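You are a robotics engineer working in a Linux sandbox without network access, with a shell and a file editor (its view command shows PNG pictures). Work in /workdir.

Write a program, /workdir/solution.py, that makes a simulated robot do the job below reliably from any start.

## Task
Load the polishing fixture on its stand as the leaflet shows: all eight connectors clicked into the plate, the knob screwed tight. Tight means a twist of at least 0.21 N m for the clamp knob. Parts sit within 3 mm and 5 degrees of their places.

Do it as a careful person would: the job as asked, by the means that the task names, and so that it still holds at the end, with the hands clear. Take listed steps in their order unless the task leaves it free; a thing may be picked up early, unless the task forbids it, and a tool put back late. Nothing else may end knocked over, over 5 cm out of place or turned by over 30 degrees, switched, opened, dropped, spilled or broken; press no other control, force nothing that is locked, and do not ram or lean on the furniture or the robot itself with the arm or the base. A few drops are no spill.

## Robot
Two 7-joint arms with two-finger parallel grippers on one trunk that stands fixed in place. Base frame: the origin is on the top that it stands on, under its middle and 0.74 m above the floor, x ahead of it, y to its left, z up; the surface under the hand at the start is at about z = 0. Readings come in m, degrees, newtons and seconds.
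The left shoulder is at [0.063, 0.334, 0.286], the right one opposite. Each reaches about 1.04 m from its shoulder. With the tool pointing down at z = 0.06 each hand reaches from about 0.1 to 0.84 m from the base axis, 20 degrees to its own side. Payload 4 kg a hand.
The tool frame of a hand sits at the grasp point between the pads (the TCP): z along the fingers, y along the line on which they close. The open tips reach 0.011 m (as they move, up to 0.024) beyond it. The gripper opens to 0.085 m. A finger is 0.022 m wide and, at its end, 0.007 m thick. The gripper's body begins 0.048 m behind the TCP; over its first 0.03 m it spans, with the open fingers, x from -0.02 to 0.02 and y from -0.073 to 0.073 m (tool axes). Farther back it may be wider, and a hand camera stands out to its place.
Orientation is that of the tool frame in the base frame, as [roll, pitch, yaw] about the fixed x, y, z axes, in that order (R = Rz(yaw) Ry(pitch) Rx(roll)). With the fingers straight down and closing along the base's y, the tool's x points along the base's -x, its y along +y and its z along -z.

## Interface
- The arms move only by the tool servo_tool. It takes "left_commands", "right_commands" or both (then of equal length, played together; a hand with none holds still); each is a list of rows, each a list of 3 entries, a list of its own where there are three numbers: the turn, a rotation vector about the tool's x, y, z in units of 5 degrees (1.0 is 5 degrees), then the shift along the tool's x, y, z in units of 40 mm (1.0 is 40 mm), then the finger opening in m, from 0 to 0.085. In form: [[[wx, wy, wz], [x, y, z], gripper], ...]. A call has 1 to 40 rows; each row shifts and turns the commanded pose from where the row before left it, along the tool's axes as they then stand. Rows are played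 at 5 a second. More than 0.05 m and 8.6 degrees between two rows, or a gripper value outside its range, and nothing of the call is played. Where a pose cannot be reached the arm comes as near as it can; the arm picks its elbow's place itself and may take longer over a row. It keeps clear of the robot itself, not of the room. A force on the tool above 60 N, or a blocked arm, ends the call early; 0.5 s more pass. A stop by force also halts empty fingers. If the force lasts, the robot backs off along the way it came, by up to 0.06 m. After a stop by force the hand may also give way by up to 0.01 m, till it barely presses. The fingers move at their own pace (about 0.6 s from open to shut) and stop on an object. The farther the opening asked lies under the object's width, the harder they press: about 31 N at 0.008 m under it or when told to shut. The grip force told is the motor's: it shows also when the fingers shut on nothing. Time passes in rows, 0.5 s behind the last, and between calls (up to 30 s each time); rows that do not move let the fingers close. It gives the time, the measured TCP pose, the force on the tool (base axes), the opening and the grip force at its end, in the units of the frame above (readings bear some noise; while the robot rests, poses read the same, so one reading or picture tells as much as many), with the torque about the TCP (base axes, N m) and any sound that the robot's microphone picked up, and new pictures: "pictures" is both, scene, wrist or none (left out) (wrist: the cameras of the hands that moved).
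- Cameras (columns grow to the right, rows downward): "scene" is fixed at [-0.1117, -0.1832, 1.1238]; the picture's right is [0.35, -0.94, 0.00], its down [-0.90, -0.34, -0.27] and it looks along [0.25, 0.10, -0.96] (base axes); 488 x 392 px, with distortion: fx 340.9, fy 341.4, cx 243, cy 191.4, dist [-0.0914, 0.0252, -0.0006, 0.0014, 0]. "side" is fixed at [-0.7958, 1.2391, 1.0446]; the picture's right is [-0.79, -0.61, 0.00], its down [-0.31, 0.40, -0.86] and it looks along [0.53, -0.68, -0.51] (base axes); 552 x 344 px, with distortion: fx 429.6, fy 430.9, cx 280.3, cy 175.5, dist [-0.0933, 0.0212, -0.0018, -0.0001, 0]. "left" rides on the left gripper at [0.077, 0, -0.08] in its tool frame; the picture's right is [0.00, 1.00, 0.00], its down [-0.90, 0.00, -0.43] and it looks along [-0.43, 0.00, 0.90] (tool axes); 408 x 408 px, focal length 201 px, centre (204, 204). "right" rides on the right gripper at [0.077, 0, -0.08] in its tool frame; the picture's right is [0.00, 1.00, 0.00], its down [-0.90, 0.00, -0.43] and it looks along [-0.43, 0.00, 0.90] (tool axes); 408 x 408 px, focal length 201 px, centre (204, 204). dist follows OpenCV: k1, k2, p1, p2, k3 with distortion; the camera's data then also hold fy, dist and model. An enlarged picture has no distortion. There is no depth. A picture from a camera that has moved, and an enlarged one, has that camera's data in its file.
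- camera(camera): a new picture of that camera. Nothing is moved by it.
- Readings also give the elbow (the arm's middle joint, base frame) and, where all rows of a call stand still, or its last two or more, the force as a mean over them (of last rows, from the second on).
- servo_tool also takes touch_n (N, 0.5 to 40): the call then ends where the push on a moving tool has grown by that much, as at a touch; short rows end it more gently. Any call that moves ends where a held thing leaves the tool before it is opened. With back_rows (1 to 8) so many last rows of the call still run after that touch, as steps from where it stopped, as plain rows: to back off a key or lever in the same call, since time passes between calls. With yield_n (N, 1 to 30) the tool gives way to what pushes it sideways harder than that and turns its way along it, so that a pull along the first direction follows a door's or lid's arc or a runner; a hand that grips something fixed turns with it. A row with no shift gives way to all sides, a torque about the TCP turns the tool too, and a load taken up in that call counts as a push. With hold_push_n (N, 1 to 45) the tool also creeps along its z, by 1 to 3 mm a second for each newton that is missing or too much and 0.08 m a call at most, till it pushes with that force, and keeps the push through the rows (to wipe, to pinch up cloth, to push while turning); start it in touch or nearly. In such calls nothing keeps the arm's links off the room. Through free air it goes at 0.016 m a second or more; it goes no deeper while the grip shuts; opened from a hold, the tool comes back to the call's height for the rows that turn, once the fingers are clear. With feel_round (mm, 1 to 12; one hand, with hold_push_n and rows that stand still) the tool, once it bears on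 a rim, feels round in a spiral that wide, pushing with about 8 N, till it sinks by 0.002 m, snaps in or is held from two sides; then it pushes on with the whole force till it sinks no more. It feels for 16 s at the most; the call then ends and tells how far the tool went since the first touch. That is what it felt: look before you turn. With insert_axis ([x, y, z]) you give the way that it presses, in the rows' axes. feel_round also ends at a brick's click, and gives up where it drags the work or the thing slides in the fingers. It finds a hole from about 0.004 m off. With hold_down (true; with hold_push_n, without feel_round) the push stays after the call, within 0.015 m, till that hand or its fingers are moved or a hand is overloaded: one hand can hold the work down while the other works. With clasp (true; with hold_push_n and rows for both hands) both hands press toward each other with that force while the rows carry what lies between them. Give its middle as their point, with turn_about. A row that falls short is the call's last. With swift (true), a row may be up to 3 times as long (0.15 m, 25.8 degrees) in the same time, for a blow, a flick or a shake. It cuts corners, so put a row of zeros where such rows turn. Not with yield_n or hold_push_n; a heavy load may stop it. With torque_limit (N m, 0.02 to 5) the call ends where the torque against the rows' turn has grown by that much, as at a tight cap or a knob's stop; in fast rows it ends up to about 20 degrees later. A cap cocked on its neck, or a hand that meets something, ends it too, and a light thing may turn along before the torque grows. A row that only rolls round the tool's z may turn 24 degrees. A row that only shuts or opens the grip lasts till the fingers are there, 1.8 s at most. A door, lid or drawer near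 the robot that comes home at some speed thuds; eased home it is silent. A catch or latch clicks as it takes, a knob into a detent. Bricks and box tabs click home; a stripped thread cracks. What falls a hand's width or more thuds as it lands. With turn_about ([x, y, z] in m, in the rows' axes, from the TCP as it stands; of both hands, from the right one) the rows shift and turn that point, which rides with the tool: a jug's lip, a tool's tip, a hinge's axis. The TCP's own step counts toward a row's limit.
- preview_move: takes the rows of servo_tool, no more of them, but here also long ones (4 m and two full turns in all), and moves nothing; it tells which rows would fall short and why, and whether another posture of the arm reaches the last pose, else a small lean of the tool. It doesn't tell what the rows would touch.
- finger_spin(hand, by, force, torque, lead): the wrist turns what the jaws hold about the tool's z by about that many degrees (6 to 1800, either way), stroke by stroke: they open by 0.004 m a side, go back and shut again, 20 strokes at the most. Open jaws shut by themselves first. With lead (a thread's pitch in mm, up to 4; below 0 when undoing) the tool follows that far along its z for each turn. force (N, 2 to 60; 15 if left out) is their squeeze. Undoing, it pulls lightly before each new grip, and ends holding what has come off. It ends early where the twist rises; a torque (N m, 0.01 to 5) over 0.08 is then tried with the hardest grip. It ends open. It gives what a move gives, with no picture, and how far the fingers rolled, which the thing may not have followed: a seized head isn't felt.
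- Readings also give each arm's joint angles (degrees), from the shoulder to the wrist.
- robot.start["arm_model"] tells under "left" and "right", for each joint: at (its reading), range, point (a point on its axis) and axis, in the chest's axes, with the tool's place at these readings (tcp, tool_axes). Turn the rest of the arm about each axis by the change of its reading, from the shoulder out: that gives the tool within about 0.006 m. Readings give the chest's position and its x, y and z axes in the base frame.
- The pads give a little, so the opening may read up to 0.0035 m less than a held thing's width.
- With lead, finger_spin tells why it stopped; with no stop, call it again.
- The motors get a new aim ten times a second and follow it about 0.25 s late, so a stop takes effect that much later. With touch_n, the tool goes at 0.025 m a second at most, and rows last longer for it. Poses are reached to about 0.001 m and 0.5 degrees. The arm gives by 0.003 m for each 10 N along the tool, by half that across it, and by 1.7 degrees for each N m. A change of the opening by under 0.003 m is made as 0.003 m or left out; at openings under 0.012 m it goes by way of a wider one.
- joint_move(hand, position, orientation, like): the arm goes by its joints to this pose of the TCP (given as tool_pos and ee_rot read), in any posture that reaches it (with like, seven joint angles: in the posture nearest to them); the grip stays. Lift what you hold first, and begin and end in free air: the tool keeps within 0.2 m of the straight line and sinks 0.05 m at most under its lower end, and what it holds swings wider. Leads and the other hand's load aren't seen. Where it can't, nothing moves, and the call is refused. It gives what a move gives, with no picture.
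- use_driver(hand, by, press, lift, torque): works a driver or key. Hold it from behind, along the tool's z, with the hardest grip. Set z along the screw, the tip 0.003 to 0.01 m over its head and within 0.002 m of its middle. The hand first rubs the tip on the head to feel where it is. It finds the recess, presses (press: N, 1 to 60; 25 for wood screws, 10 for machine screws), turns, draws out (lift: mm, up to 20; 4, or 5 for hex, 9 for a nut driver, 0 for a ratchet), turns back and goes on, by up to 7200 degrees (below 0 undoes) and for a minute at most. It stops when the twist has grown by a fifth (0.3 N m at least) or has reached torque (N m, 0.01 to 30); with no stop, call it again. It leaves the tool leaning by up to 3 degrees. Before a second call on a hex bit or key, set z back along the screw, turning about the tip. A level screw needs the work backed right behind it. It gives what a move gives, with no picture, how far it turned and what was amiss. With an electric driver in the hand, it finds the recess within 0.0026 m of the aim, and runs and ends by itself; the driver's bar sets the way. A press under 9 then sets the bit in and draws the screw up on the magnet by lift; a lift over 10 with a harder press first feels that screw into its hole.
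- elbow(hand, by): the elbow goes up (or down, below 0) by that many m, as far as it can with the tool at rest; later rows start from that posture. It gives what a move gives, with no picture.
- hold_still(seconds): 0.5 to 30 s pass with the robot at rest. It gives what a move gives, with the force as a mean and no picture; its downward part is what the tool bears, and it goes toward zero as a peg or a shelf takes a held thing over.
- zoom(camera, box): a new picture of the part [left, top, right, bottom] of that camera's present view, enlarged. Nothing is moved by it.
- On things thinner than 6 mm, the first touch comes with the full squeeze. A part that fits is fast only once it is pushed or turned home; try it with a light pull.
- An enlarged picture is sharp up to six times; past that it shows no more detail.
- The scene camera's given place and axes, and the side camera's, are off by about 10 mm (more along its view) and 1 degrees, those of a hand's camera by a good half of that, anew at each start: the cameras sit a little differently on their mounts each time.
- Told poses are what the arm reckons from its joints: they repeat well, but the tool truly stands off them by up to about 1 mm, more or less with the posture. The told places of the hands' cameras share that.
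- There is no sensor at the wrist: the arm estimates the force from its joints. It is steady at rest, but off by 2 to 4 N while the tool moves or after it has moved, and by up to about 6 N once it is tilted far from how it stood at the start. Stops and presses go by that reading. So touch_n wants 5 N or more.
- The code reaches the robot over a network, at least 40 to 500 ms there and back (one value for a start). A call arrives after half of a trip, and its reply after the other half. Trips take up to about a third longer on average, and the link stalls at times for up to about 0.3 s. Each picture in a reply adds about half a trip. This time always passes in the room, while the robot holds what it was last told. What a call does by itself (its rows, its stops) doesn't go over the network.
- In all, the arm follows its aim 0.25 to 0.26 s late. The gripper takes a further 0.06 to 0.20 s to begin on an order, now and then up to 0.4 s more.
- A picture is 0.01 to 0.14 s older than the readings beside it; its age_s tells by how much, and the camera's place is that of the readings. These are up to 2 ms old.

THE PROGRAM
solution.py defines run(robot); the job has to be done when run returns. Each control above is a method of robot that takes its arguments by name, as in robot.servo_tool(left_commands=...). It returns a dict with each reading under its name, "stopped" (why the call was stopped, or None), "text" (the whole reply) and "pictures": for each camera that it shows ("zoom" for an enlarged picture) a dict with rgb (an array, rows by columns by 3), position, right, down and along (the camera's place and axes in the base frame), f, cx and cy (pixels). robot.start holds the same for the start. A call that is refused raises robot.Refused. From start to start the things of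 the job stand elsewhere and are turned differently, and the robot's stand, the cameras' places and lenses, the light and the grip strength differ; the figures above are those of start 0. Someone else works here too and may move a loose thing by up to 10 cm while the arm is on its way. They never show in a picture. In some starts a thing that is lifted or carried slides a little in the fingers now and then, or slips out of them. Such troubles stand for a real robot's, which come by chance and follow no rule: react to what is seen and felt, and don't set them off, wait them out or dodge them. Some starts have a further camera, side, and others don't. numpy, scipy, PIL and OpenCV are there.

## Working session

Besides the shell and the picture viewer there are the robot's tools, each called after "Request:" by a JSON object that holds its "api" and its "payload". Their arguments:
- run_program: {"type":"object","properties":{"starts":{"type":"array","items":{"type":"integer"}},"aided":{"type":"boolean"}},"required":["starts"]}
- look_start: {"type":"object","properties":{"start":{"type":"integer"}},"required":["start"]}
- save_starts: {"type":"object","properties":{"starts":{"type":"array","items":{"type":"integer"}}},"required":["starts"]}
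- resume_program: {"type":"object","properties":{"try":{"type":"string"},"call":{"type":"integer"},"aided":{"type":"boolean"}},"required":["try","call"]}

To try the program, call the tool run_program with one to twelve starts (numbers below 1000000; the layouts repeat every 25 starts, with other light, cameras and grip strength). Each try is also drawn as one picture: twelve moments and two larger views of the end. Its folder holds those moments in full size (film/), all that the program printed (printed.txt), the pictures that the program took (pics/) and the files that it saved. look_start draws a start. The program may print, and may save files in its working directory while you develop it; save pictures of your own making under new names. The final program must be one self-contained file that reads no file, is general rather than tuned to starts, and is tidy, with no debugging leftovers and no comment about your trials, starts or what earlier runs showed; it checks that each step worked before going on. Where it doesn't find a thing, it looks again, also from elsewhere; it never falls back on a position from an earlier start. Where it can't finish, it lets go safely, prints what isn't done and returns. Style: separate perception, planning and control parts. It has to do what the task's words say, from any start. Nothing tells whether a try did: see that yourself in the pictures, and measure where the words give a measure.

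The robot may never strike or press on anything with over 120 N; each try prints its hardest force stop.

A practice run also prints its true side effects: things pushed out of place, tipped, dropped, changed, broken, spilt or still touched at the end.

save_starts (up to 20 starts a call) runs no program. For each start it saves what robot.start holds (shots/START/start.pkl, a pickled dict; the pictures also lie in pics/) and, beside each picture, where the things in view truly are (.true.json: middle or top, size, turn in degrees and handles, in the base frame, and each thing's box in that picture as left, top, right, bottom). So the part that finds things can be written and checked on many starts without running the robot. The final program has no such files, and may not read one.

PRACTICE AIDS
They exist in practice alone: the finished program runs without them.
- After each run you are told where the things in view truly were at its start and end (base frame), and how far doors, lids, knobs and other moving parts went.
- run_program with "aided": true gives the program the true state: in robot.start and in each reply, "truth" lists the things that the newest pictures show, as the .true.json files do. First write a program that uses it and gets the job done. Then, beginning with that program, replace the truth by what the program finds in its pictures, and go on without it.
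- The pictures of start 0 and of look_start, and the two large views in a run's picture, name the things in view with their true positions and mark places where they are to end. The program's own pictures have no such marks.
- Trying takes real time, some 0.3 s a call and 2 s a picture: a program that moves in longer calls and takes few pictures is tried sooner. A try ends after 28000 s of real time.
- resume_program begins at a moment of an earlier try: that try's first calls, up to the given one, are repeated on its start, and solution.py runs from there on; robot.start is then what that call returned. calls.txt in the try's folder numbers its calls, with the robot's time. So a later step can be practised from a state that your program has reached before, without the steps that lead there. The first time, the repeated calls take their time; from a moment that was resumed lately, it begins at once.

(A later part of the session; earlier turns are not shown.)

```bash
cd /workdir && cat src/d_search.py src/d2_conn.py src/e_world.py
```

```text
def mat_share(view):
    """For each pixel, how much it looks like the bench mat: the greenest wide surface in the picture."""
    image = cv2.GaussianBlur(view.image, None, 0.7)
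    light = image.sum(axis=2) + 1
    tint = image / light[..., None]
    green = (tint @ (-0.6, 1, -0.4)) * (view.free > 0) * (light > 150)
    seeds = green >= np.percentile(green, 90)
    off = np.linalg.norm(tint - np.median(tint[seeds], axis=0), axis=2)
    return np.clip((0.04 - off) / 0.015, 0, 1).astype(np.float32) * (light > 0.42 * np.median(light[seeds]))


class TableMap:
    """A view laid flat on the table: 1 where something lies, -1 on the bare mat, 0 where it isn't shown."""

    def __init__(self, view, centre, reach, cell=2.5 * MM, height=8 * MM):
        steps = np.arange(-reach, reach, cell)
        self.cell, self.slack = cell, (1.5 + 1.2 / view.pixels_per_mm(np.append(centre[:2], 0))) * MM
        self.points = np.stack(np.broadcast_arrays(centre[0] + steps, centre[1] + steps[:, None], height), axis=-1)
        pixels = view.project(self.points)
        self.filled = ((1 - 2 * sample(mat_share(view), pixels)) * view.shows(pixels)).astype(np.float32)

    def stencil(self, length, width, is_round, yaw, band=12 * MM):
        half = int((np.hypot(length, width) / 2 + self.slack + band) / self.cell) + 1
        y, x = np.mgrid[-half:half + 1, -half:half + 1] * self.cell
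        along, across, _ = np.moveaxis(np.stack([x, y, 0 * x], axis=-1) @ turning((0, 0, yaw)), -1, 0)
        if is_round:
            out = np.hypot(x, y) - length / 2
        else:
            out = np.maximum(np.abs(along) - length / 2, np.abs(across) - width / 2)
        inside = np.clip(-out / self.slack, 0, 1) * (out > -band)
        around = np.clip(out / self.slack - 0.3, 0, 1) * (out < self.slack + band)
        return ((inside / inside.sum() - around / around.sum()) / 2).astype(np.float32)

    def guesses(self, kind, count=3, least=0.6):
        """The poses at which the kind's footprint stands out best against the mat."""
        yaws = [0] if kind.is_round else np.arange(0, 180, 6)
        length, width = np.array(kind.size[:2]) * MM
        match = np.array([cv2.filter2D(self.filled, -1, self.stencil(length, width, kind.is_round, yaw),
                                       borderType=cv2.BORDER_CONSTANT) for yaw in yaws])
        best, poses = match.max(axis=0), []
        while len(poses) < count and best.max() > least:
            row, column = np.unravel_index(best.argmax(), best.shape)
            poses.append(upright(*self.points[row, column, :2], 0, yaws[match[:, row, column].argmax()]))
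            best[np.linalg.norm(self.points - self.points[row, column], axis=-1) < max(0.7 * width, 0.04)] = 0
        return poses


def best_yaws(view, kind, pose):
    """The turns of a plate or a guide at which its circle of eight sockets or holes matches the view."""
    shifts = list(itertools.product((-2 * MM, 0, 2 * MM), repeat=2))
    poses = np.array([pose @ upright(x, y, 0, yaw) for yaw in np.arange(0, 45, 3) for x, y in shifts])
    reach = max(1.5, 2 * view.pixels_per_mm(pose[:3, 3]))
    best = poses[edge_support(view, view.brightness(), kind.outline, poses, reach).argmax()]
    return [best @ upright(0, 0, 0, yaw) for yaw in np.arange(0, kind.period, 45)]


def fit_on_table(view, kind, pose, any_yaw=False):
    """Fit a part that stands upright within a few millimetres of the pose."""
    scale = view.pixels_per_mm(pose[:3, 3])
    starts = [pose @ upright(shift * MM, 0) for shift in (0, *kind.echoes)]
    if any_yaw and kind.is_round and kind.period:
        starts = best_yaws(view, kind, pose)
    windows = np.maximum(np.array([5, 3, 1.5, 0.8, 0.5]) * scale, 2)
    spread = (4, 4, 0.7 * (kind.radius > 0.02), 0, 0, 4 if kind.period else 0)
    outline, tolerance = kind.outline or connector_outline(view, pose), max(0.6, kind.rough * scale)
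    fits = [fit_outline([view], outline, start, spread, windows, tolerance=tolerance) for start in starts]
    return max(fits, key=lambda fit: fit.score * fit.seen)


LEANING = [(lean, direction) for lean in (8, 16, 24) for direction in range(0, 360, 45)]
LEDGES = (0, 8, 16, 30, 42)


def askew_guesses(view, kind, near, reach, count=6):
    """Poses near this one at which the rim of a round part shows best.

    It may lean on something, or lie level on a low ledge or at the height of that pose.
    """
    radius, height = kind.profile[1]
    rim, step = Outline(circle_edge((0, 0, height), radius, 28)), (1.5 + radius / 20) * MM
    rests = [frame(kind.radius * np.sin(np.radians(lean)) * UP, turning(lean * heading(direction)))
             for lean, direction in LEANING]
    rests += [frame(ledge * UP) for ledge in (*np.multiply(LEDGES, MM), near[2, 3])]
    spots = np.array(list(itertools.product(np.arange(-reach, reach, step), repeat=2))) + near[:2, 3]
    channels, found = (view.brightness(), 0.4 * mat_share(view)), []
    blur = max(1.5, step / MM * view.pixels_per_mm(near[:3, 3]))
    for rest in rests:
        poses = np.tile(rest, (len(spots), 1, 1))
        poses[:, :2, 3] = spots
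        support = sum(edge_support(view, channel, rim, poses, blur) for channel in channels)
        found += [(support[k], poses[k]) for k in np.argsort(-support)[:2]]
    return [pose for _, pose in sorted(found, key=lambda pair: -pair[0])[:count]]


def fit_askew(view, kind, near, reach):
    """Fit a round part that has come to rest on something, within reach of a pose."""
    scale = view.pixels_per_mm(near[:3, 3])
    windows, tolerance = np.maximum(np.array([5, 4, 3, 1.5, 0.8, 0.5]) * scale, 2), max(0.6, kind.rough * scale)
    rim = Outline(kind.outline.rows[np.hypot(*kind.outline.points[:, :2].T) > 0.95 * kind.radius])
    starts = [near]
    for guess in askew_guesses(view, kind, near, reach):
        guess = fit_outline([view], rim, guess, (4, 4, 4, 3, 3, 0), windows[:3]).pose
        starts += best_yaws(view, kind, guess) if kind.period else [guess]
    spread = (4, 4, 5, 5, 5, 4 if kind.period else 0)
    fits = [fit_outline([view], kind.outline, start, spread, windows, tolerance=tolerance) for start in starts]
    return max(fits, key=lambda fit: fit.score * fit.seen * (fit.pose[2, 3] > -3 * MM))


def guess_leaflet(view):
    """The pose at which the board's foot and sides stand out best against the mat, facing the robot's side."""
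    rows = LEAFLET.outline.rows
    sparse = Outline(rows[(rows[:, 2] < 150)][::2])
    sparse.contrast[:] = 1
    mat = mat_share(view) * 0.4
    spots = np.array(list(itertools.product(np.arange(0.1, 0.9, 0.02), np.arange(-0.6, 0.6, 0.02), [0])))
    found = []
    for yaw in np.arange(-170, -10, 4):
        poses = np.tile(upright(0, 0, 0, yaw), (len(spots), 1, 1))
        poses[:, :3, 3] = spots
        support = edge_support(view, mat, sparse, poses, 16 * view.pixels_per_mm(np.array([0.4, 0, 0])))
        found.append((support.max(), poses[support.argmax()]))
    return [pose for _, pose in sorted(found, key=lambda pair: -pair[0])[:4]]


def fit_leaflet(views, pose, off):
    scale = min(view.pixels_per_mm(pose[:3, 3]) for view in views)
    windows = np.maximum(off * scale * np.array([1, 0.6, 0.35, 0.2, 0.1, 0.05]), 2)
    return fit_outline(views, LEAFLET.outline, pose, (off, off, off / 3, 0, 0, off / 8), windows, tolerance=1.2)


def mat_corners(view):
    """The corners of the part of the mat that the view shows, counter-clockwise."""
    table = TableMap(view, (0.3, 0), 1.1, 5 * MM, 0.0)
    bare = cv2.morphologyEx((table.filled < -0.8).astype(np.uint8), cv2.MORPH_OPEN, np.ones((4, 4)))
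    count, labels, stats, _ = cv2.connectedComponentsWithStats(bare)
    wide = [k for k in range(1, count) if stats[k, cv2.CC_STAT_AREA] * table.cell ** 2 > 0.006]
    hull = cv2.convexHull(table.points[np.isin(labels, wide)][:, :2].astype(np.float32))
    return cv2.approxPolyDP(hull, 0.012, True)[:, 0].astype(float)


def bench_frame(stand, leaflet):
    """The stand's frame, which is square with the bench, turned so that y points to the leaflet's side."""
    return stand @ upright(0, 0, 0, 0 if stand[:3, 1] @ leaflet[:3, 1] > 0 else 180)


def find_partition(corners, bench, leaflet):
    """The frame of the partition, which stands behind both the mat and the leaflet; y points through it."""
    feet = apply(leaflet, [(-0.21, 0.1, 0), (0.21, 0.1, 0)])[:, :2]
    return bench @ upright(0, np.max((np.vstack([corners, feet]) - bench[:2, 3]) @ bench[:2, 1]))


def placed_outline(kind, pose):
    rows = kind.outline.rows.copy()
    rows[:, 0:3] = apply(pose, kind.outline.points) / MM
    rows[:, 3:6], rows[:, 6:9] = kind.outline.tangents @ pose[:3, :3].T, kind.outline.normals @ pose[:3, :3].T
    return rows


def find_drift(view, landmarks):
    """The move from a fixed camera's told place to the one from which it sees the (kind, pose) landmarks."""
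    eye = frame(view.eye)
    outline = Outline(*[placed_outline(kind, inverse(eye) @ pose) for kind, pose in landmarks])
    coarse = Outline(outline.rows[::3])
    steps = np.arange(-12, 13) * 4 * MM
    poses = np.array([shifted(eye, (x, y, 0)) for x in steps for y in steps])
    start = poses[edge_support(view, view.brightness(), coarse, poses, 2).argmax()]
    fit = fit_outline([view], outline, start, (10, 10, 15, 0.6, 0.6, 0.8), (5, 4, 3, 2, 2))
    return eye @ inverse(fit.pose), fit.score


CONNECTOR_BODY = np.vstack([box_corners((-2.6, -2.1, 0), (2.6, 2.1, 1)), box_corners((-3.8, -3.3, 24), (3.8, 3.3, 25)),
                            box_corners((-4.5, -3.5, 1.9), (4.5, 3.5, 24.3)), box_corners((-4, -4, 1.9), (4, 4, 24.3))])
CONNECTOR_BOOT = np.vstack([ring_points(4.0, 26), ring_points(3.9, 34), ring_points(1.8, 55)])


def connector_outline(view, pose):
    """The silhouette of a connector's body and boot tip as this view sees it."""
    eye = apply(inverse(pose), view.eye) / MM

    def pixels(points):
        return view.project(apply(pose, points * MM)).astype(np.float32)

    rows = []
    for piece, other in ((CONNECTOR_BODY, CONNECTOR_BOOT), (CONNECTOR_BOOT, CONNECTOR_BODY)):
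        corners, cover = piece[cv2.convexHull(pixels(piece), returnPoints=False)[:, 0]], cv2.convexHull(pixels(other))
        for start, end in zip(corners, np.roll(corners, 1, axis=0)):
            count = round(np.linalg.norm(end - start) / (1.8 if abs(end[2] - start[2]) > 5 else 0.7))
            if count and (piece is CONNECTOR_BODY or start[2] == end[2] == 55):
                normal, inset = unit(np.cross(end - start, eye - start)), (end - start) / count / 2
                normal *= np.sign(normal @ (start - piece.mean(axis=0)))
                edge = line_edge(start + inset, end - inset, normal, count)
                rows += [row for row, pixel in zip(edge, pixels(edge[:, :3]))
                         if cv2.pointPolygonTest(cover, tuple(map(float, pixel)), True) < -2]
    return Outline(*rows)


def shows_connector(view, pose):
    """Whether the view is blue along a connector at this pose; None if it can't see there."""
    pixels = view.project(apply(pose, np.outer(np.linspace(14, 42, 15), UP) * MM))
    pixels = pixels[view.shows(pixels)]
    return bool(sample(view.is_blue(), pixels[None]).mean() > 0.4) if len(pixels) > 5 else None


def bluest_spot(view, near, reach):
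    """The point of the table, within reach of a pose, that looks bluest in the view."""
    steps = np.arange(-reach, reach, 1.5 * MM)
    points = np.stack(np.broadcast_arrays(near[0, 3] + steps, near[1, 3] + steps[:, None], 0.0), axis=-1)
    pixels = view.project(points)
    blue = cv2.GaussianBlur(sample(view.is_blue(), pixels) * view.shows(pixels), None, 6)
    return points[np.unravel_index(blue.argmax(), blue.shape)]


def widest_blue(view):
    """The pixels of the widest blue patch in a view, which leaves the other patches out from then on."""
    blue = ndimage.binary_opening(view.is_blue() * view.free, iterations=2)
    patches = ndimage.label(blue)[0]
    widest = blue & (patches == np.bincount(patches[blue], minlength=1).argmax())
    view.free[ndimage.binary_dilation(blue & ~widest, iterations=6)] = 0
    return np.argwhere(widest)[:, ::-1]


BEARINGS, CONNECTOR_CORNERS = ring_points(1.0, 0, 24)[:, :2].T, np.vstack([CONNECTOR_BODY[8:], CONNECTOR_BOOT]) * MM
LEVEL, LOOSE = np.array([1, 1, 0, 1, 0]), 1


class Silhouettes:
    """The widest blue patch in each of some views, told by how far it reaches in every direction."""

    def __init__(self, views):
        patches = [widest_blue(view) for view in views]
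        self.views, self.are_seen = views, min(map(len, patches)) >= 100
        self.reaches = [np.max(pixels @ BEARINGS, axis=0, initial=-np.inf) + 0.5 for pixels in patches]

    def compare(self, pose):
        """By how many mm a connector at this pose would reach too far, and where that can be seen."""
        misses, shown = [], []
        for view, reach in zip(self.views, self.reaches):
            pixels = view.project(apply(pose, CONNECTOR_CORNERS))
            misses += [(np.max(pixels @ BEARINGS, axis=0) - reach) / view.pixels_per_mm(pose[:3, 3])]
            shown += [view.shows(pixels[np.argmax(pixels @ BEARINGS, axis=0)])]
        return np.concatenate(misses), np.concatenate(shown)

    def fit(self, pose, free):
        """Move a connector onto the patches; free tells which of x, y, z, its heading and its lean may change."""
        def moved(change):
            shift, (yaw, lean) = (free * change)[:3] * MM, (free * change)[3:]
            turn = turning(yaw * UP) @ pose[:3, :3] @ turning((0, -lean, 0))
            return frame(apply(pose, 20 * MM * UP) + shift, turn) @ frame(-20 * MM * UP)

        def weighed(change):
            misses, shown = self.compare(moved(change))
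            return misses * np.where(shown | (misses < 0), 1, 0.05)

        if not self.are_seen:
            return Fit(pose, 0.0, 0.0)
        for scale in (5, 0.4):
            pose = moved(least_squares(weighed, np.zeros(5), loss="cauchy", f_scale=scale, max_nfev=30).x)
        misses, shown = self.compare(pose)
        return Fit(pose, np.mean(shown / (1 + (misses / 0.8) ** 4)), shown.mean())


def lowest_of(pose):
    return apply(pose, CONNECTOR_CORNERS)[:, 2].min()


def fit_silhouette(views, near, can_rest):
    """Fit a connector near a point.

    Poses in which it can rest are the likelier ones, and most of all those in which it stands or lies level.
    """
    def rated(fit, doubt):
        doubt += 0.15 * np.sin(np.radians(2 * lean_of(fit.pose))) ** 2
        return Fit(shifted(fit.pose, max(-lowest_of(fit.pose), 0) * UP), fit.score - doubt, fit.seen)

    silhouettes, lying = Silhouettes(views), frame((20 * MM, 0, 4 * MM), turning((0, -90, 0)))
    starts = [upright(*near), upright(*near, 45), *[upright(*near, yaw) @ lying for yaw in range(0, 360, 60)]]
    level = [silhouettes.fit(shifted(start, ledge * MM * UP), LEVEL) for ledge in (0, 8) for start in starts]
    loose = [silhouettes.fit(fit.pose, LOOSE) for fit in level[:len(starts)]]
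    fits = [rated(fit, 0) for fit in level] + [rated(fit, 0.1) for fit in loose]
    return max(fits, key=lambda fit: fit.score + 0.2 * can_rest(fit.pose))


def slid_poses(tool, pose, step):
    """The poses of a held part that has slid sideways and down (mm) and swung between the pads, and those amounts."""
    pads = frame(apply(tool, (0, 0, 0.018)), np.column_stack([np.cross(UP, tool[:3, 1]), tool[:3, 1], -UP]))
    ranges = np.arange(-6, 6.1, step), np.arange(-8, 16.1, step), np.arange(-10, 10.1, step) * 3
    slides = np.stack(np.meshgrid(*ranges), axis=-1).reshape(-1, 3)
    moves = np.tile(np.eye(4), (len(slides), 1, 1))
    moves[:, :3, :3], moves[:, [0, 2], 3] = rotations(np.eye(3)[1], slides[:, 2]), slides[:, :2] * MM
    return pads @ moves @ np.linalg.inv(pads) @ pose, slides


def fit_between_pads(view, outline, pose, reach, twist, loose):
    """One view hardly tells a part's depth, so its height and its swing are kept unless it is loose."""
    scale = view.pixels_per_mm(pose[:3, 3])
    windows = np.maximum(np.array([reach, 0.6 * reach, 0.7, 0.4, 0.3]) * scale, 2)
    axes = np.column_stack([unit(np.cross(UP, view.tool[:3, 1])), view.tool[:3, 1], UP])
    spread = (1.5, 0.8, 1.5 * loose, 1.0, 3 * loose, twist)
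    return fit_outline([view], outline, pose, spread, windows, axes, max(0.7, 0.2 * scale))


def connector_support(view, poses):
    """For each pose, how well the blue between the fingers begins and ends where that connector would.

    Its body fills three lines side by side, which a connector in the background doesn't. The top face of its boot
    is left out, because it may shine grey.
    """
    eye, step = apply(inverse(view.tool), view.eye), 0.05
    bearings = np.arange(15, 75, step)
    middle = np.outer(eye[2] + eye[0] / np.tan(np.radians(bearings)), UP)
    pixels = view.project(apply(view.tool, [middle + (0, y * MM, 0) for y in (0, -3.3, 3.3)]))
    blue = sample(view.is_blue(), pixels)
    slope = ndimage.gaussian_filter1d(np.log(sample(view.image, pixels) + 15), 2, axis=1, order=1)
    edge = np.tanh(np.linalg.norm(slope, axis=2) / 0.06)
    edge = 0.4 * edge + 0.6 * ndimage.maximum_filter1d(edge, 15)
    local = inverse(view.tool) @ poses
    corners = np.vstack([CONNECTOR_BODY, CONNECTOR_BOOT[::4]]) * MM
    x, z = (local[:, axis, :3] @ corners.T + local[:, axis, 3:] - eye[axis] for axis in (0, 2))
    spans = np.clip((np.degrees(np.arctan2(-x, z)) - bearings[0]) / step, 15, len(bearings) - 16).astype(int)
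    foot, face, tip = spans.min(axis=1), spans[:, -4:].min(axis=1) - 8, spans.max(axis=1)
    total, wide = np.cumsum(blue[0]), blue.min(axis=0)
    share = (total[face] - total[foot]) / np.maximum(face - foot, 20)
    at_foot = edge.max(axis=0)[foot] + 0.7 * (wide[foot + 14] - wide[foot - 14])
    at_tip = edge[0, tip] - 0.4 * blue[0, tip + 14]
    return 4 * share + at_foot + at_tip


STEADY, AT_KNOWN_HEIGHT, ANY_SLIDE = (1.5, 0, 0), (3, 0, 9), (6, 16, 30)


def fit_held_connector(view, pose, leeway):
    """leeway limits how far it may have slid sideways, slid down and swung. Seen end on, it doesn't show that.

    One that is held across the fingers isn't measured.
    """
    if view.tool[:3, 2] @ pose[:3, 2] > -0.66:
        return Fit(pose, 0.0, 0.0)
    poses, slides = slid_poses(view.tool, pose, 0.5)
    unlikely = 0.15 * np.linalg.norm(slides / (1.5, 6, 10), axis=1)
    unlikely += 0.6 * (leeway is ANY_SLIDE) * np.any(np.abs(slides) > STEADY, axis=1)
    unlikely[np.any(np.abs(slides) > leeway, axis=1)] = np.inf
    end_on = unit(view.eye - pose[:3, 3]) @ pose[:3, 2] > np.cos(np.radians(12))
    start = pose if end_on else poses[np.argmax(connector_support(view, poses) - unlikely)]
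    view = copy.copy(view)
    view.free = np.ones_like(view.free)
    pad = (-11, 36), (11, 36), (11, 2), (6, -0.5), (-11, 0)
    for side in (-1, 1):
        view.hide(apply(view.tool, [(x * MM, side * (view.gap / 2 + out * MM), finger_reach(view.gap) - back * MM)
                                    for x, back in pad for out in (-0.7, 7)]))
    return fit_between_pads(view, connector_outline(view, start), start, 1.2, 0.5, False)


def at_height(eye, pose, height):
    """The pose moved along the line of sight, which leaves it looking the same, until it has this height."""
    sight = pose[:3, 3] - eye
    return shifted(pose, sight * (height - pose[2, 3]) / sight[2])


def has_slid(before, after):
    """Whether two measures of a held part differ by more than their scatter."""
    swing, shift = np.linalg.norm((after - before)[:3, 2:], axis=0)
    return shift > 1.6 * MM or swing > np.radians(2.8)


def fit_held(view, kind, pose, leeway=ANY_SLIDE):
    """Fit a part that was last seen at this pose in the fingers. A round one may also have rolled between the pads."""
    if kind is CONNECTOR:
        return fit_held_connector(view, pose, leeway)
    outline = KNOB_CAP_OUTLINE if kind is KNOB else kind.outline

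    def bettered(fit, starts):
        others = [fit_between_pads(view, outline, start, 2.5, 2, True) for start in starts]
        return max([fit, *others], key=lambda one: one.score + 0.1 * (one is fit))

    steady, slid = (fit_between_pads(view, outline, pose, 2.5, 2, loose) for loose in (False, True))
    if slid.score < 0.7:
        poses = slid_poses(view.tool, pose, 2)[0]
        reach = max(1.5, 1.2 * view.pixels_per_mm(pose[:3, 3]))
        slid = bettered(slid, poses[np.argsort(-edge_support(view, view.brightness(), outline, poses, reach))[:8]])
    if slid.score < 0.7 and kind.period:
        slid = bettered(slid, [slid.pose @ upright(0, 0, 0, yaw) for yaw in range(-21, 22, 3)])
    if has_slid(pose, slid.pose) and (slid.score > steady.score + 0.05 or has_slid(pose, steady.pose)):
        return slid
    return slid if slid.score > steady.score + 0.15 else steady


@dataclass(eq=False)
class Thing:
    """A part and its place, in the base frame or in that of what carries it: another part or a hand.

    A part that has never been seen has no place.
    """
    kind: Kind
    place: np.ndarray
    carrier: object = None

    @property
    def pose(self):
        return self.place if self.carrier is None else self.carrier.pose @ self.place

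    def put(self, pose, carrier=None):
        self.place, self.carrier = pose if carrier is None else inverse(carrier.pose) @ pose, carrier


@dataclass
class World:
    """What is known of the bench: the things whose places are known, and those that are still to be found."""
    things: list = field(default_factory=list)
    lost: list = field(default_factory=list)
    mat: np.ndarray = None
    partition: np.ndarray = None

    def all(self, kind):
        return [thing for thing in self.things if thing.kind is kind]

    def one(self, kind):
        return next(iter(self.all(kind)), None)

    def on(self, carrier):
        return [thing for thing in self.things if thing.carrier is carrier]

    def missing(self):
        """The kind of something that is still to be found, or None."""
        return self.lost[0].kind if self.lost else LEAFLET if self.partition is None else None

    def lose(self, thing):
        self.things.remove(thing)
        self.lost.append(thing)

    def find(self, thing, pose, carrier=None):
        thing.put(pose, carrier)
        self.lost.remove(thing)
        self.things.append(thing)
```

```bash
cd /workdir && cat src/f_arm.py src/h_control.py
```

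```text
# ======================================================================================================
# Planning
# ======================================================================================================

TWISTS = np.array([0, -20, 20, -45, 45, -70, 70, -100, 100])
JOINT_SPEED = 20.0
JOINT_STIFFNESS, DRIVE_STIFFNESS = 970.0, 3100.0
FAR = 0.03


class Kinematics:
    """An arm's joints, built from the model that the robot tells; it stands straight up with all joints at zero."""

    def __init__(self, model, chest):
        self.limits = np.array(model["range"], float)
        self.axes, self.points = unit(np.array(model["axis"], float)), apply(chest, model["point"])
        self.home = chest @ frame(model["tcp"], Rotation.from_matrix(np.transpose(model["tool_axes"])).as_matrix())
        self.axes = self.axes @ chest[:3, :3].T
        (self.home,), (self.points,), (self.axes,) = self.forward(-np.array([model["at"]]))
        self.shoulder = self.points[1]
        self.upper, self.fore = np.diff(self.points[[1, 3, 5], 2])
        self.hand = np.linalg.norm(self.home[:3, 3] - self.points[5])

    def forward(self, joints, count=7):
        """The tool's poses and the joints' points and axes, with the first count joints turned."""
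        turn, shift = np.tile(np.eye(3), (len(joints), 1, 1)), np.zeros((len(joints), 3))
        points, axes = np.zeros((2, len(joints), 7, 3))
        for k in range(7):
            points[:, k], axes[:, k] = turn @ self.points[k] + shift, turn @ self.axes[k]
            if k < count:
                turn = turn @ rotations(self.axes[k], joints[:, k])
                shift = points[:, k] - turn @ self.points[k]
        tools = np.tile(np.eye(4), (len(joints), 1, 1))
        tools[:, :3, :3], tools[:, :3, 3] = turn @ self.home[:3, :3], turn @ self.home[:3, 3] + shift
        return tools, points, axes

    def solve(self, tools, twists):
        """The joint angles that reach the tools' poses with the third joint at twists; nan where there are none."""
        wrists = tools[:, :3, 3] - self.hand * tools[:, :3, 2]
        x, y, z = (wrists - self.shoulder).T
        sign = np.sign(self.axes[:, 2])
        stretch = (x * x + y * y + z * z - self.upper ** 2 - self.fore ** 2) / (2 * self.upper * self.fore)
        bend = np.arccos(np.clip(stretch, -1, 0.995))
        swing = np.radians(twists) * sign[2]
        ahead, aside = self.fore * np.sin(bend) * (np.cos(swing), np.sin(swing))
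        level = np.sqrt(np.maximum(x * x + y * y - aside ** 2, 1e-6))
        joints = np.zeros((len(tools), 7))
        joints[:, :4] = np.degrees([sign[0] * (np.arctan2(y, x) - np.arctan2(aside, level)),
                                    np.arctan2(level, z) - np.arctan2(ahead, self.upper + self.fore * np.cos(bend)),
                                    np.radians(twists), bend]).T
        for _ in range(3):
            _, points, axes = self.forward(joints, 4)
            slopes = np.cross(axes[:, [0, 1, 3]], points[:, 5:6] - points[:, [0, 1, 3]])
            step = np.linalg.solve(slopes @ slopes.transpose(0, 2, 1) + 1e-6 * np.eye(3),
                                   slopes @ (wrists - points[:, 5])[..., None])
            joints[:, [0, 1, 3]] += np.clip(np.degrees(step[..., 0]), -15, 15)
        straight, points, _ = self.forward(joints, 4)
        rest = self.home[:3, :3] @ straight[:, :3, :3].transpose(0, 2, 1) @ tools[:, :3, :3] @ self.home[:3, :3].T
        joints[:, 4:] = np.degrees([sign[4] * np.arctan2(rest[:, 1, 2], rest[:, 0, 2]),
                                    np.arccos(np.clip(rest[:, 2, 2], -1, 1)),
                                    sign[6] * np.arctan2(rest[:, 2, 1], -rest[:, 2, 0])]).T
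        joints[np.linalg.norm(wrists - points[:, 5], axis=1) > MM] = np.nan
        return joints

    def postures(self, tools):
        """For each pose, the joint angles of each twist with the wrist bent either way."""
        joints = self.solve(np.repeat(tools, len(TWISTS), axis=0), np.tile(TWISTS, len(tools)))
        joints = joints.reshape(len(tools), -1, 7)
        flipped = joints * (1, 1, 1, 1, 1, -1, 1) + (0, 0, 0, 0, 180, 0, 180)
        return (np.concatenate([joints, flipped], axis=1) + 180) % 360 - 180

    def compliance(self, joints):
        """The matrix that takes a force of the tool to how far the arm gives: joints and drive act as springs."""
        (tool,), (points,), (axes,) = self.forward(joints[None])
        levers = np.cross(axes[:4], tool[:3, 3] - points[:4])
        return levers.T @ levers / JOINT_STIFFNESS + np.eye(3) / DRIVE_STIFFNESS

    def strain(self, joints):
        """What a posture costs for being near a joint's end or a straight wrist or elbow; inf if it is too near.

        One that is swung far round costs more, as the way into it leads behind the mast.
        """
        room = np.minimum(joints - self.limits[:, 0], self.limits[:, 1] - joints) / (6, 6, 6, 2.5, 6, 4, 8)
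        room = np.concatenate([room, np.abs(joints[..., [3, 5]]) / (18, 11)], axis=-1)
        cost = 6 * np.sum(np.clip(1.5 - room / 2, 0, 1) ** 2, axis=-1) + np.abs(joints[..., 2]) / 45
        return np.where(np.all(room > 1, axis=-1), cost + 1.5 * np.maximum(np.abs(joints[..., 0]) - 125, 0), np.inf)


def balls(points, radius):
    """Obstacles are balls: rows of x, y, z and radius. These are given in millimetres."""
    points = np.reshape(points, (-1, 3))
    return np.column_stack([points, np.broadcast_to(radius, len(points))]) * MM


def rod_balls(start, end, radius):
    count = int(np.linalg.norm(np.subtract(end, start)) / (0.7 * np.min(radius))) + 2
    return balls(np.linspace(start, end, count), radius)


def sheet_balls(corner, one, other, radius):
    """A parallelogram from its corner along two sides."""
    steps = [np.linspace(0, 1, int(np.linalg.norm(side) / (1.4 * radius)) + 2) for side in (one, other)]
    return balls(np.add(corner, np.array(list(itertools.product(*steps))) @ np.array([one, other])), radius)


def disc_balls(radius, height, size):
    rings = np.linspace(0, radius - 0.75 * size, int(radius / size / 1.3) + 1)
    return balls([ring * heading(angle) + height * UP for ring in rings
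                  for angle in np.linspace(0, 360, int(5 * ring / size) + 1, endpoint=False)], size)


def moved_balls(pose, group):
    return np.column_stack([apply(pose, group[:, :3]), group[:, 3]])


def leaflet_balls():
    side, back = np.array([205.0, 0, 0]), np.array([0, 90.0, 0])
    foot, top = np.add(LEAFLET_FOOT, (0, 6, -3)), np.add(LEAFLET_TOP, (0, 4, -5))
    cheeks = [rod_balls(sign * side + foot + share * (top - foot), sign * side + back + share * (top - back), 13)[::2]
              for sign in (-1, 1) for share in np.linspace(0, 0.9, 12)]
    return np.vstack([sheet_balls(foot - side, 2 * side, top - foot, 13),
                      sheet_balls(back - 0.9 * side, 1.8 * side, top - back - 20 * UP, 28), *cheeks])


BODIES = {
    STAND: np.vstack([sheet_balls((-73, -48, -2), (146, 0, 0), (0, 96, 0), 12), disc_balls(39, 23, 10),
                      balls([(-26, 0, 35), (26, 0, 35)], 6)]),
    HOLDER: np.vstack([sheet_balls((-79, -16, 0), (158, 0, 0), (0, 32, 0), 9), balls(SLOT_SPOTS + 8 * UP, 11)]),
    PLATE: np.vstack([disc_balls(65, 5, 8), balls((0, 0, 18), 14), rod_balls((0, 0, 30), (0, 0, 78), 6.5),
                      rod_balls((0, 0, 84), (0, 0, 91), 4.7)]),
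    GUIDE: np.vstack([disc_balls(62, -1, 7), balls([(0, 0, 10), (0, 0, 14)], 16)]),
    LARGE_RING: disc_balls(28, 6, 9),
    SMALL_RING: disc_balls(21, 6, 9),
    KNOB: balls((0, 0, 5), 17),
    CONNECTOR: np.vstack([rod_balls((0, 0, 4), (0, 0, 21), 5.8), rod_balls((0, 0, 27), (0, 0, 40), 4),
                          rod_balls((0, 0, 44), (0, 0, 53), 2.8)]),
    LEAFLET: leaflet_balls(),
}
PARTITION = sheet_balls((-900, 25, 0), (1800, 0, 0), (0, 0, 320), 45)
MAST = np.vstack([disc_balls(52, 25, 25), sheet_balls((-95, -10, 80), (130, 0, 0), (0, 20, 0), 28),
                  rod_balls((-10, 0, 100), (-160, 0, 710), 26), rod_balls((-160, 0, 710), (-140, 0, 850), 30),
                  balls((-130, 0, 880), 90)])
MAST_BRACKET = box_corners(*box((-95, 63), (-30, 30), (70, 108)))
HAND_BODY = np.array([box((-40, 40), (-40, 40), (-130, -78)), box((0, 70), (-22, 22), (-120, -86)),
                      box((55, 108), (-24, 24), (-118, -70)), box((0, 86), (-56, 56), (-175, -128)),
                      box((-55, 0), (-30, 30), (-122, -80))])
LINK_RADII = np.array([0.055, 0.052, 0.048])
SELF_MARGIN = 6 * MM
APPROACH_SHARES, GUARDED_SHARE = np.array([0, 0.06, 0.14, 0.26, 0.45, 0.7, 1]), 0.4


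def link_ends(tools, points):
    """The ends of upper arm, forearm and wrist."""
    return np.concatenate([points[:, [1, 3, 5]], (tools[:, :3, 3] - 0.135 * tools[:, :3, 2])[:, None]], axis=1)


def hand_room(tools, gap, obstacles):
    """For each pose, the distance from the hand to the nearest obstacle, up to FAR. Each pose may have its own."""
    boxes = np.vstack([finger_boxes(gap), HAND_BODY])
    local = (obstacles[..., :3] - tools[:, None, :3, 3]) @ tools[:, :3, :3]
    radii = np.broadcast_to(obstacles[..., 3], local.shape[:2])
    outside = np.maximum(boxes[:, 0].min(axis=0) - local, local - boxes[:, 1].max(axis=0)).max(axis=-1)
    near = np.nonzero(outside < radii + FAR)
    points, least = local[near].astype(np.float32), np.inf
    for low, high in boxes.astype(np.float32):
        least = np.minimum(least, np.sum(np.square(points - np.clip(points, low, high)), axis=-1))
    room = np.full(len(tools), FAR)
    np.minimum.at(room, near[0], np.sqrt(least) - radii[near])
    return room


def hand_height(tools, gap):
    """For each pose, the height of the hand's lowest corner."""
    boxes = np.vstack([finger_boxes(gap), HAND_BODY])
    middles, halves = boxes.mean(axis=1).T, (boxes[:, 1] - boxes[:, 0]).T / 2
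    return tools[:, 2, 3] + np.min(tools[:, 2, :3] @ middles - np.abs(tools[:, 2, :3]) @ halves, axis=1)


def rod_room(starts, ends, obstacles):
    """For each rod, the distance from its axis to the nearest obstacle."""
    lengths = np.linalg.norm(ends - starts, axis=1, keepdims=True)
    ways, centres = (ends - starts) / lengths, obstacles[:, :3]
    along = ways @ centres.T - np.sum(ways * starts, axis=1, keepdims=True)
    square = np.sum(centres ** 2, axis=1) - 2 * starts @ centres.T + np.sum(starts ** 2, axis=1, keepdims=True)
    nearest = np.clip(along, 0, lengths)
    return np.min(np.sqrt(np.abs(square - 2 * along * nearest + nearest ** 2)) - obstacles[:, 3], axis=1, initial=1.0)


def load_room(poses, kind, obstacles, floor):
    """For each pose of a carried part, its distance to the nearest obstacle or the floor, up to FAR."""
    local = (obstacles[:, :3] - poses[:, None, :3, 3]) @ poses[:, :3, :3]
    half = kind.size[2] * MM / 2
    aside = np.maximum(np.hypot(local[..., 0], local[..., 1]) - kind.radius, 0)
    room = np.hypot(aside, np.maximum(np.abs(local[..., 2] - half) - half, 0)) - obstacles[:, 3]
    lowest = poses[:, 2, 3] + np.minimum(2 * half * poses[:, 2, 2], 0) - kind.radius * np.hypot(*poses[:, 2, :2].T)
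    return np.minimum(room.min(axis=1, initial=FAR), lowest - floor)


def body_room(poses, kind, obstacles):
    """Like load_room, but closer to the part's shape, and heedless of the floor."""
    bodies = np.array([moved_balls(pose, BODIES[kind]) for pose in poses])[:, :, None]
    rooms = np.linalg.norm(bodies[..., :3] - obstacles[:, :3], axis=-1) - bodies[..., 3] - obstacles[:, 3]
    return rooms.min(axis=(1, 2), initial=FAR)


def column_balls(kinematics):
    return rod_balls(kinematics.points[0] * (1, 1, 0) / MM, kinematics.shoulder / MM, 52)


def box_balls(low, high, cell=28 * MM):
    counts = np.ceil((high - low) / cell)
    size = (high - low) / counts
    centres = low + size * (np.array(list(np.ndindex(*counts.astype(int)))) + 0.5)
    return balls(centres / MM, np.linalg.norm(size) / 2 / MM)


def arm_balls(kinematics, joints, gap):
    """An arm as an obstacle to the other one, with the margin that the robot itself keeps between them."""
    tools, points, _ = kinematics.forward(np.array([joints]))
    ends = link_ends(tools, points)[0] / MM
    hand = np.vstack([box_balls(*corners) for corners in (*finger_boxes(gap), *HAND_BODY)])
    links = [rod_balls(start, end, radius / MM + 4) for start, end, radius in zip(ends, ends[1:], LINK_RADII)]
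    return np.vstack([column_balls(kinematics), moved_balls(tools[0], hand), *links]) + (0, 0, 0, SELF_MARGIN)


class Space:
    """The room that one arm has among obstacles."""

    def __init__(self, kinematics, obstacles, floor=0.0):
        self.kinematics, self.floor = kinematics, floor
        self.others = obstacles[obstacles[:, 2] + obstacles[:, 3] > 0.1]
        self.obstacles = np.vstack([obstacles, column_balls(kinematics)])

    def links_room(self, joints, gap):
        """The room of the links, among the obstacles and to the arm's own hand."""
        tools, points, _ = self.kinematics.forward(joints)
        ends = link_ends(tools, points)
        tall = np.vstack([self.others, column_balls(self.kinematics)])
        rooms = [rod_room(ends[:, k], ends[:, k + 1], tall if k else self.others) - LINK_RADII[k] for k in range(3)]
        upper_arm = np.linspace(ends[:, 0], ends[:, 1], 7, axis=1)
        upper_arm = np.concatenate([upper_arm, np.full((len(joints), 7, 1), LINK_RADII[0])], axis=2)
        return np.min([*rooms, hand_room(tools, gap, upper_arm), ends[..., 2].min(axis=1) - 0.06], axis=0)

    def room(self, joints, gap, load=None):
        """The room of the whole arm; load is the kind of a carried part and its pose in the tool frame."""
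        tools = self.kinematics.forward(joints)[0]
        low, high = tools[:, :3, 3].min(axis=0) - 0.3, tools[:, :3, 3].max(axis=0) + 0.3
        near = self.obstacles[np.all((self.obstacles[:, :3] > low) & (self.obstacles[:, :3] < high), axis=1)]
        rooms = [self.links_room(joints, gap), hand_room(tools, gap, near), hand_height(tools, gap) - self.floor]
        if load:
            rooms.append(load_room(tools @ load[1], load[0], near, self.floor))
        return np.min(rooms, axis=0)

    def approaches(self, tools, backs, gap, slack=0.0):
        """Postures from which the hand can come straight to the tools' poses, starting these shifts back.

        Gives their costs, inf where it can't, and the joint angles at the start: one row of them for each pose.
        The last share of the way is guarded by touch, so there the room may fall short by the slack.
        """
        def drawn_back(share):
            poses = tools.copy()
            poses[:, :3, 3] += share * backs
            return poses

        levels = np.array([self.kinematics.postures(drawn_back(share)) for share in (0, 0.5, 1)])
        cost = self.kinematics.strain(levels).max(axis=0)
        cost[~(np.abs(np.diff(levels, axis=0)).max(axis=(0, 3)) < 40)] = np.inf
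        heights = hand_height(tools, gap)
        cost[heights < self.floor - MM] = np.inf
        for index in np.flatnonzero(np.isfinite(cost).any(axis=1)):
            near = np.linalg.norm(self.obstacles[:, :2] - tools[index, :2, 3], axis=1) - self.obstacles[:, 3] < 0.25
            near &= self.obstacles[:, 2] + self.obstacles[:, 3] > heights[index]
            column = np.array([shifted(tools[index], share * backs[index]) for share in APPROACH_SHARES])
            rooms = hand_room(column, gap, self.obstacles[near]) + slack * (APPROACH_SHARES < GUARDED_SHARE)
            cost[index] += crowding(rooms.min(), 1.5 * MM, 8 * MM)
        open_ones = np.nonzero(np.isfinite(cost))
        for level in levels[[0, 2]]:
            for chunk in np.array_split(np.arange(len(open_ones[0])), len(open_ones[0]) // 500 + 1):
                where = open_ones[0][chunk], open_ones[1][chunk]
                cost[where] += crowding(self.links_room(level[where], gap), 8 * MM, FAR) / 2
        return cost, np.nan_to_num(levels[2])


def crowding(room, least, ample):
    """What it costs to have only this much room."""
    return np.where(room < least, np.inf, 12 * np.clip((ample - room) / (ample - least), 0, 1) ** 2)


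def travel_time(starts, ends):
    return np.abs(ends - starts).max(axis=-1) / JOINT_SPEED


# ======================================================================================================
# Control
# ======================================================================================================

class Setback(Exception):
    """Something didn't work out; the step may be tried again."""


class Failure(Exception):
    """The job can't go on."""


class Camera:
    """The scene camera, or the camera of an arm. Its mount is its pose in the base frame or in the tool's."""

    def __init__(self, robot, name, arm=None):
        self.robot, self.name, self.arm = robot, name, arm
        self.told = told_pose(robot.start["pictures"][name])
        self.mount = inverse(arm.pose) @ self.told if arm else self.told
        self.lens = View(robot.start["pictures"][name], self.told)

    @property
    def pose(self):
        return self.arm.pose @ self.mount if self.arm else self.mount

    def view(self, picture):
        return View(picture, self.pose, *((self.arm.pose, self.arm.gap) if self.arm else ()))

    def enlarge(self, low, high):
        reply = self.robot.zoom(camera=self.name, box=[int(edge) for edge in (*low, *high)])
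        return self.view(reply["pictures"]["zoom"])

    def look(self, points=None):
        """A new view: the whole picture, or the part of it that shows these points."""
        if points is None:
            return self.view(self.robot.camera(camera=self.name)["pictures"][self.name])
        self.lens.pose, size = self.pose, self.lens.size
        pixels = np.clip(self.lens.project(points), 0, size)
        half = np.clip(np.max(np.ptp(pixels, axis=0) / size), 1 / 6, 1) * size / 2
        centre = np.clip((pixels.min(axis=0) + pixels.max(axis=0)) / 2, half, size - half)
        return self.enlarge(centre - half, centre + half)

    def calibrate(self):
        """Find the camera's true place on the hand from the open fingers; tells whether they were made out."""
        tips = [box_corners(*box((-16, 16), (side * 34, side * 64), (-34, 20))) for side in (-1, 1)]
        mount, score = find_mount([self.look(apply(self.arm.pose, tip)) for tip in tips])
        if score > 0.8:
            self.mount = mount
        return score > 0.8


ROW_TURN, ROW_SHIFT, MOST_ROWS = 5, 0.04, 40


class Arm:
    """One arm: its last readings, the sounds heard so far, the pose that it aims at, and the moves that it can make.

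    Rows count from the aim, not from the measured pose, which strays a little and gives under a load.
    """

    def __init__(self, robot, side):
        self.robot, self.side = robot, side
        chest = frame(robot.start["chest position"], np.transpose(robot.start["chest axes"]))
        self.kinematics = Kinematics(robot.start["arm_model"][side], chest)
        self.shunned, self.opening, self.heard = [], WIDEST, ""
        self.note(robot.start)
        self.camera = Camera(robot, side, self)

    def note(self, reply, aim=None):
        turn = Rotation.from_euler("xyz", reply[f"{self.side}_ee_rot"], degrees=True).as_matrix()
        self.pose = frame(reply[f"{self.side}_tool_pos"], turn)
        self.joints, self.gap = np.array(reply[f"{self.side}_joint angles"], float), reply[f"{self.side}_finger_gap"]
        self.stopped = reply.get("stopped")
        self.heard += "".join(line for line in reply.get("text", "").splitlines() if line.startswith("heard"))
        give = (3 + 0.6 * np.linalg.norm(reply[f"{self.side}_force"])) * MM
        followed = aim is not None and not self.stopped and np.linalg.norm(aim[:3, 3] - self.pose[:3, 3]) < give
        self.aim = aim if followed else self.pose

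    def rows(self, targets, step):
        """The rows that lead straight through the targets, each with the pose at which it ends."""
        rows, start = [], self.aim
        for target in targets:
            turn, shift = turn_vector(start[:3, :3].T @ target[:3, :3]), target[:3, 3] - start[:3, 3]
            count = int(max(np.linalg.norm(shift) / step, np.linalg.norm(turn) / 6)) + 1
            poses = [frame(start[:3, 3] + shift * share, start[:3, :3] @ turning(turn * share))
                     for share in np.linspace(0, 1, count + 1)]
            for before, after in zip(poses, poses[1:]):
                motion = np.round([turn / ROW_TURN / count, shift @ before[:3, :3] / ROW_SHIFT / count], 6)
                rows.append(([*motion.tolist(), float(self.opening)], after))
            start = target
        return rows

    def play(self, rows, **options):
        for first in range(0, len(rows), MOST_ROWS):
            commands, ends = zip(*rows[first:first + MOST_ROWS])
            try:
                reply = self.robot.servo_tool(**{f"{self.side}_commands": list(commands)}, pictures="none", **options)
            except self.robot.Refused as refusal:
                raise Setback(f"a move was refused: {refusal}") from refusal
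            self.note(reply, ends[-1])
            if self.stopped:
                break

    def move(self, *targets, step=0.02, **options):
        self.play(self.rows(targets, step), **options)

    def sink(self, depth, force, step):
        """Go straight down until this force is felt."""
        start = self.aim
        self.move(shifted(start, -depth * UP), step=step, touch_n=force)
        if self.stopped and apart(start, self.pose) < 2 * MM:
            self.aim = shifted(start, (self.pose[2, 3] - start[2, 3]) * UP)

    def rise_to(self, height):
        if self.aim[2, 3] < height:
            self.move(shifted(self.aim, (height - self.aim[2, 3]) * UP))

    def press(self, touching, force):
        """Press with this force on what the tool just touches at that pose."""
        self.move(shifted(touching, self.kinematics.compliance(self.joints) @ force), step=0.002)

    def set_fingers(self, opening):
        self.opening = opening
        self.move(self.aim, self.aim)

    def feel_in(self, force):
        """Feel round for the hole under the held part."""
        self.move(self.aim, self.aim, hold_push_n=force, feel_round=3, insert_axis=(-self.pose[2, :3]).tolist())
        self.aim = self.pose

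    def can_reach(self, *targets):
        commands = [row for row, _ in self.rows(targets, 0.03)[:MOST_ROWS]]
        return "fall short" not in self.robot.preview_move(**{f"{self.side}_commands": commands})["text"]

    def jump(self, joints):
        """Go straight to these joint angles."""
        pose = self.kinematics.forward(joints[None])[0][0]
        orientation = Rotation.from_matrix(pose[:3, :3]).as_euler("xyz", degrees=True)
        try:
            reply = self.robot.joint_move(hand=self.side, position=pose[:3, 3].tolist(),
                                          orientation=orientation.tolist(), like=joints.tolist())
        except self.robot.Refused as refusal:
            raise Setback(f"a joint move was refused: {refusal}") from refusal
        self.note(reply, pose)
        self.aim = shifted(self.aim, (self.pose[:3, 3] - self.aim[:3, 3]) / 2)
        if self.stopped or np.abs(self.joints - joints).max() > 25:
            raise Setback(f"the {self.side} arm didn't arrive: {self.stopped}")

    def spin(self, by, **options):
        """Turn what is between the fingers, which end open; gives how far they rolled."""
        reply = self.robot.finger_spin(hand=self.side, by=by, **options)
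        self.note(reply)
        self.opening = self.gap
        return reply["fingers rolled"]


class Pilot:
    """Moves one arm at a time across the bench, while the other rests out of its way."""

    def __init__(self, planner):
        self.planner, self.busy = planner, None

    def follow(self, arm, goal):
        try:
            stops = self.planner.path(arm, goal)
            if not stops:
                raise Setback(f"the {arm.side} arm has no free path")
            for joints in stops:
                arm.jump(joints)
        except Setback:
            arm.shunned.append(goal)
            raise

    def forget(self):
        """Give the shunned postures another chance."""
        for arm in self.planner.arms:
            arm.shunned.clear()

    def rest(self, arm):
        if np.abs(arm.joints - REST).max() > 15:
            self.follow(arm, REST)

    def travel(self, arm, goal):
        self.rest(self.planner.other(arm))
        self.busy = arm
        if np.abs(arm.joints - goal).max() > 3:
            self.follow(arm, goal)
```

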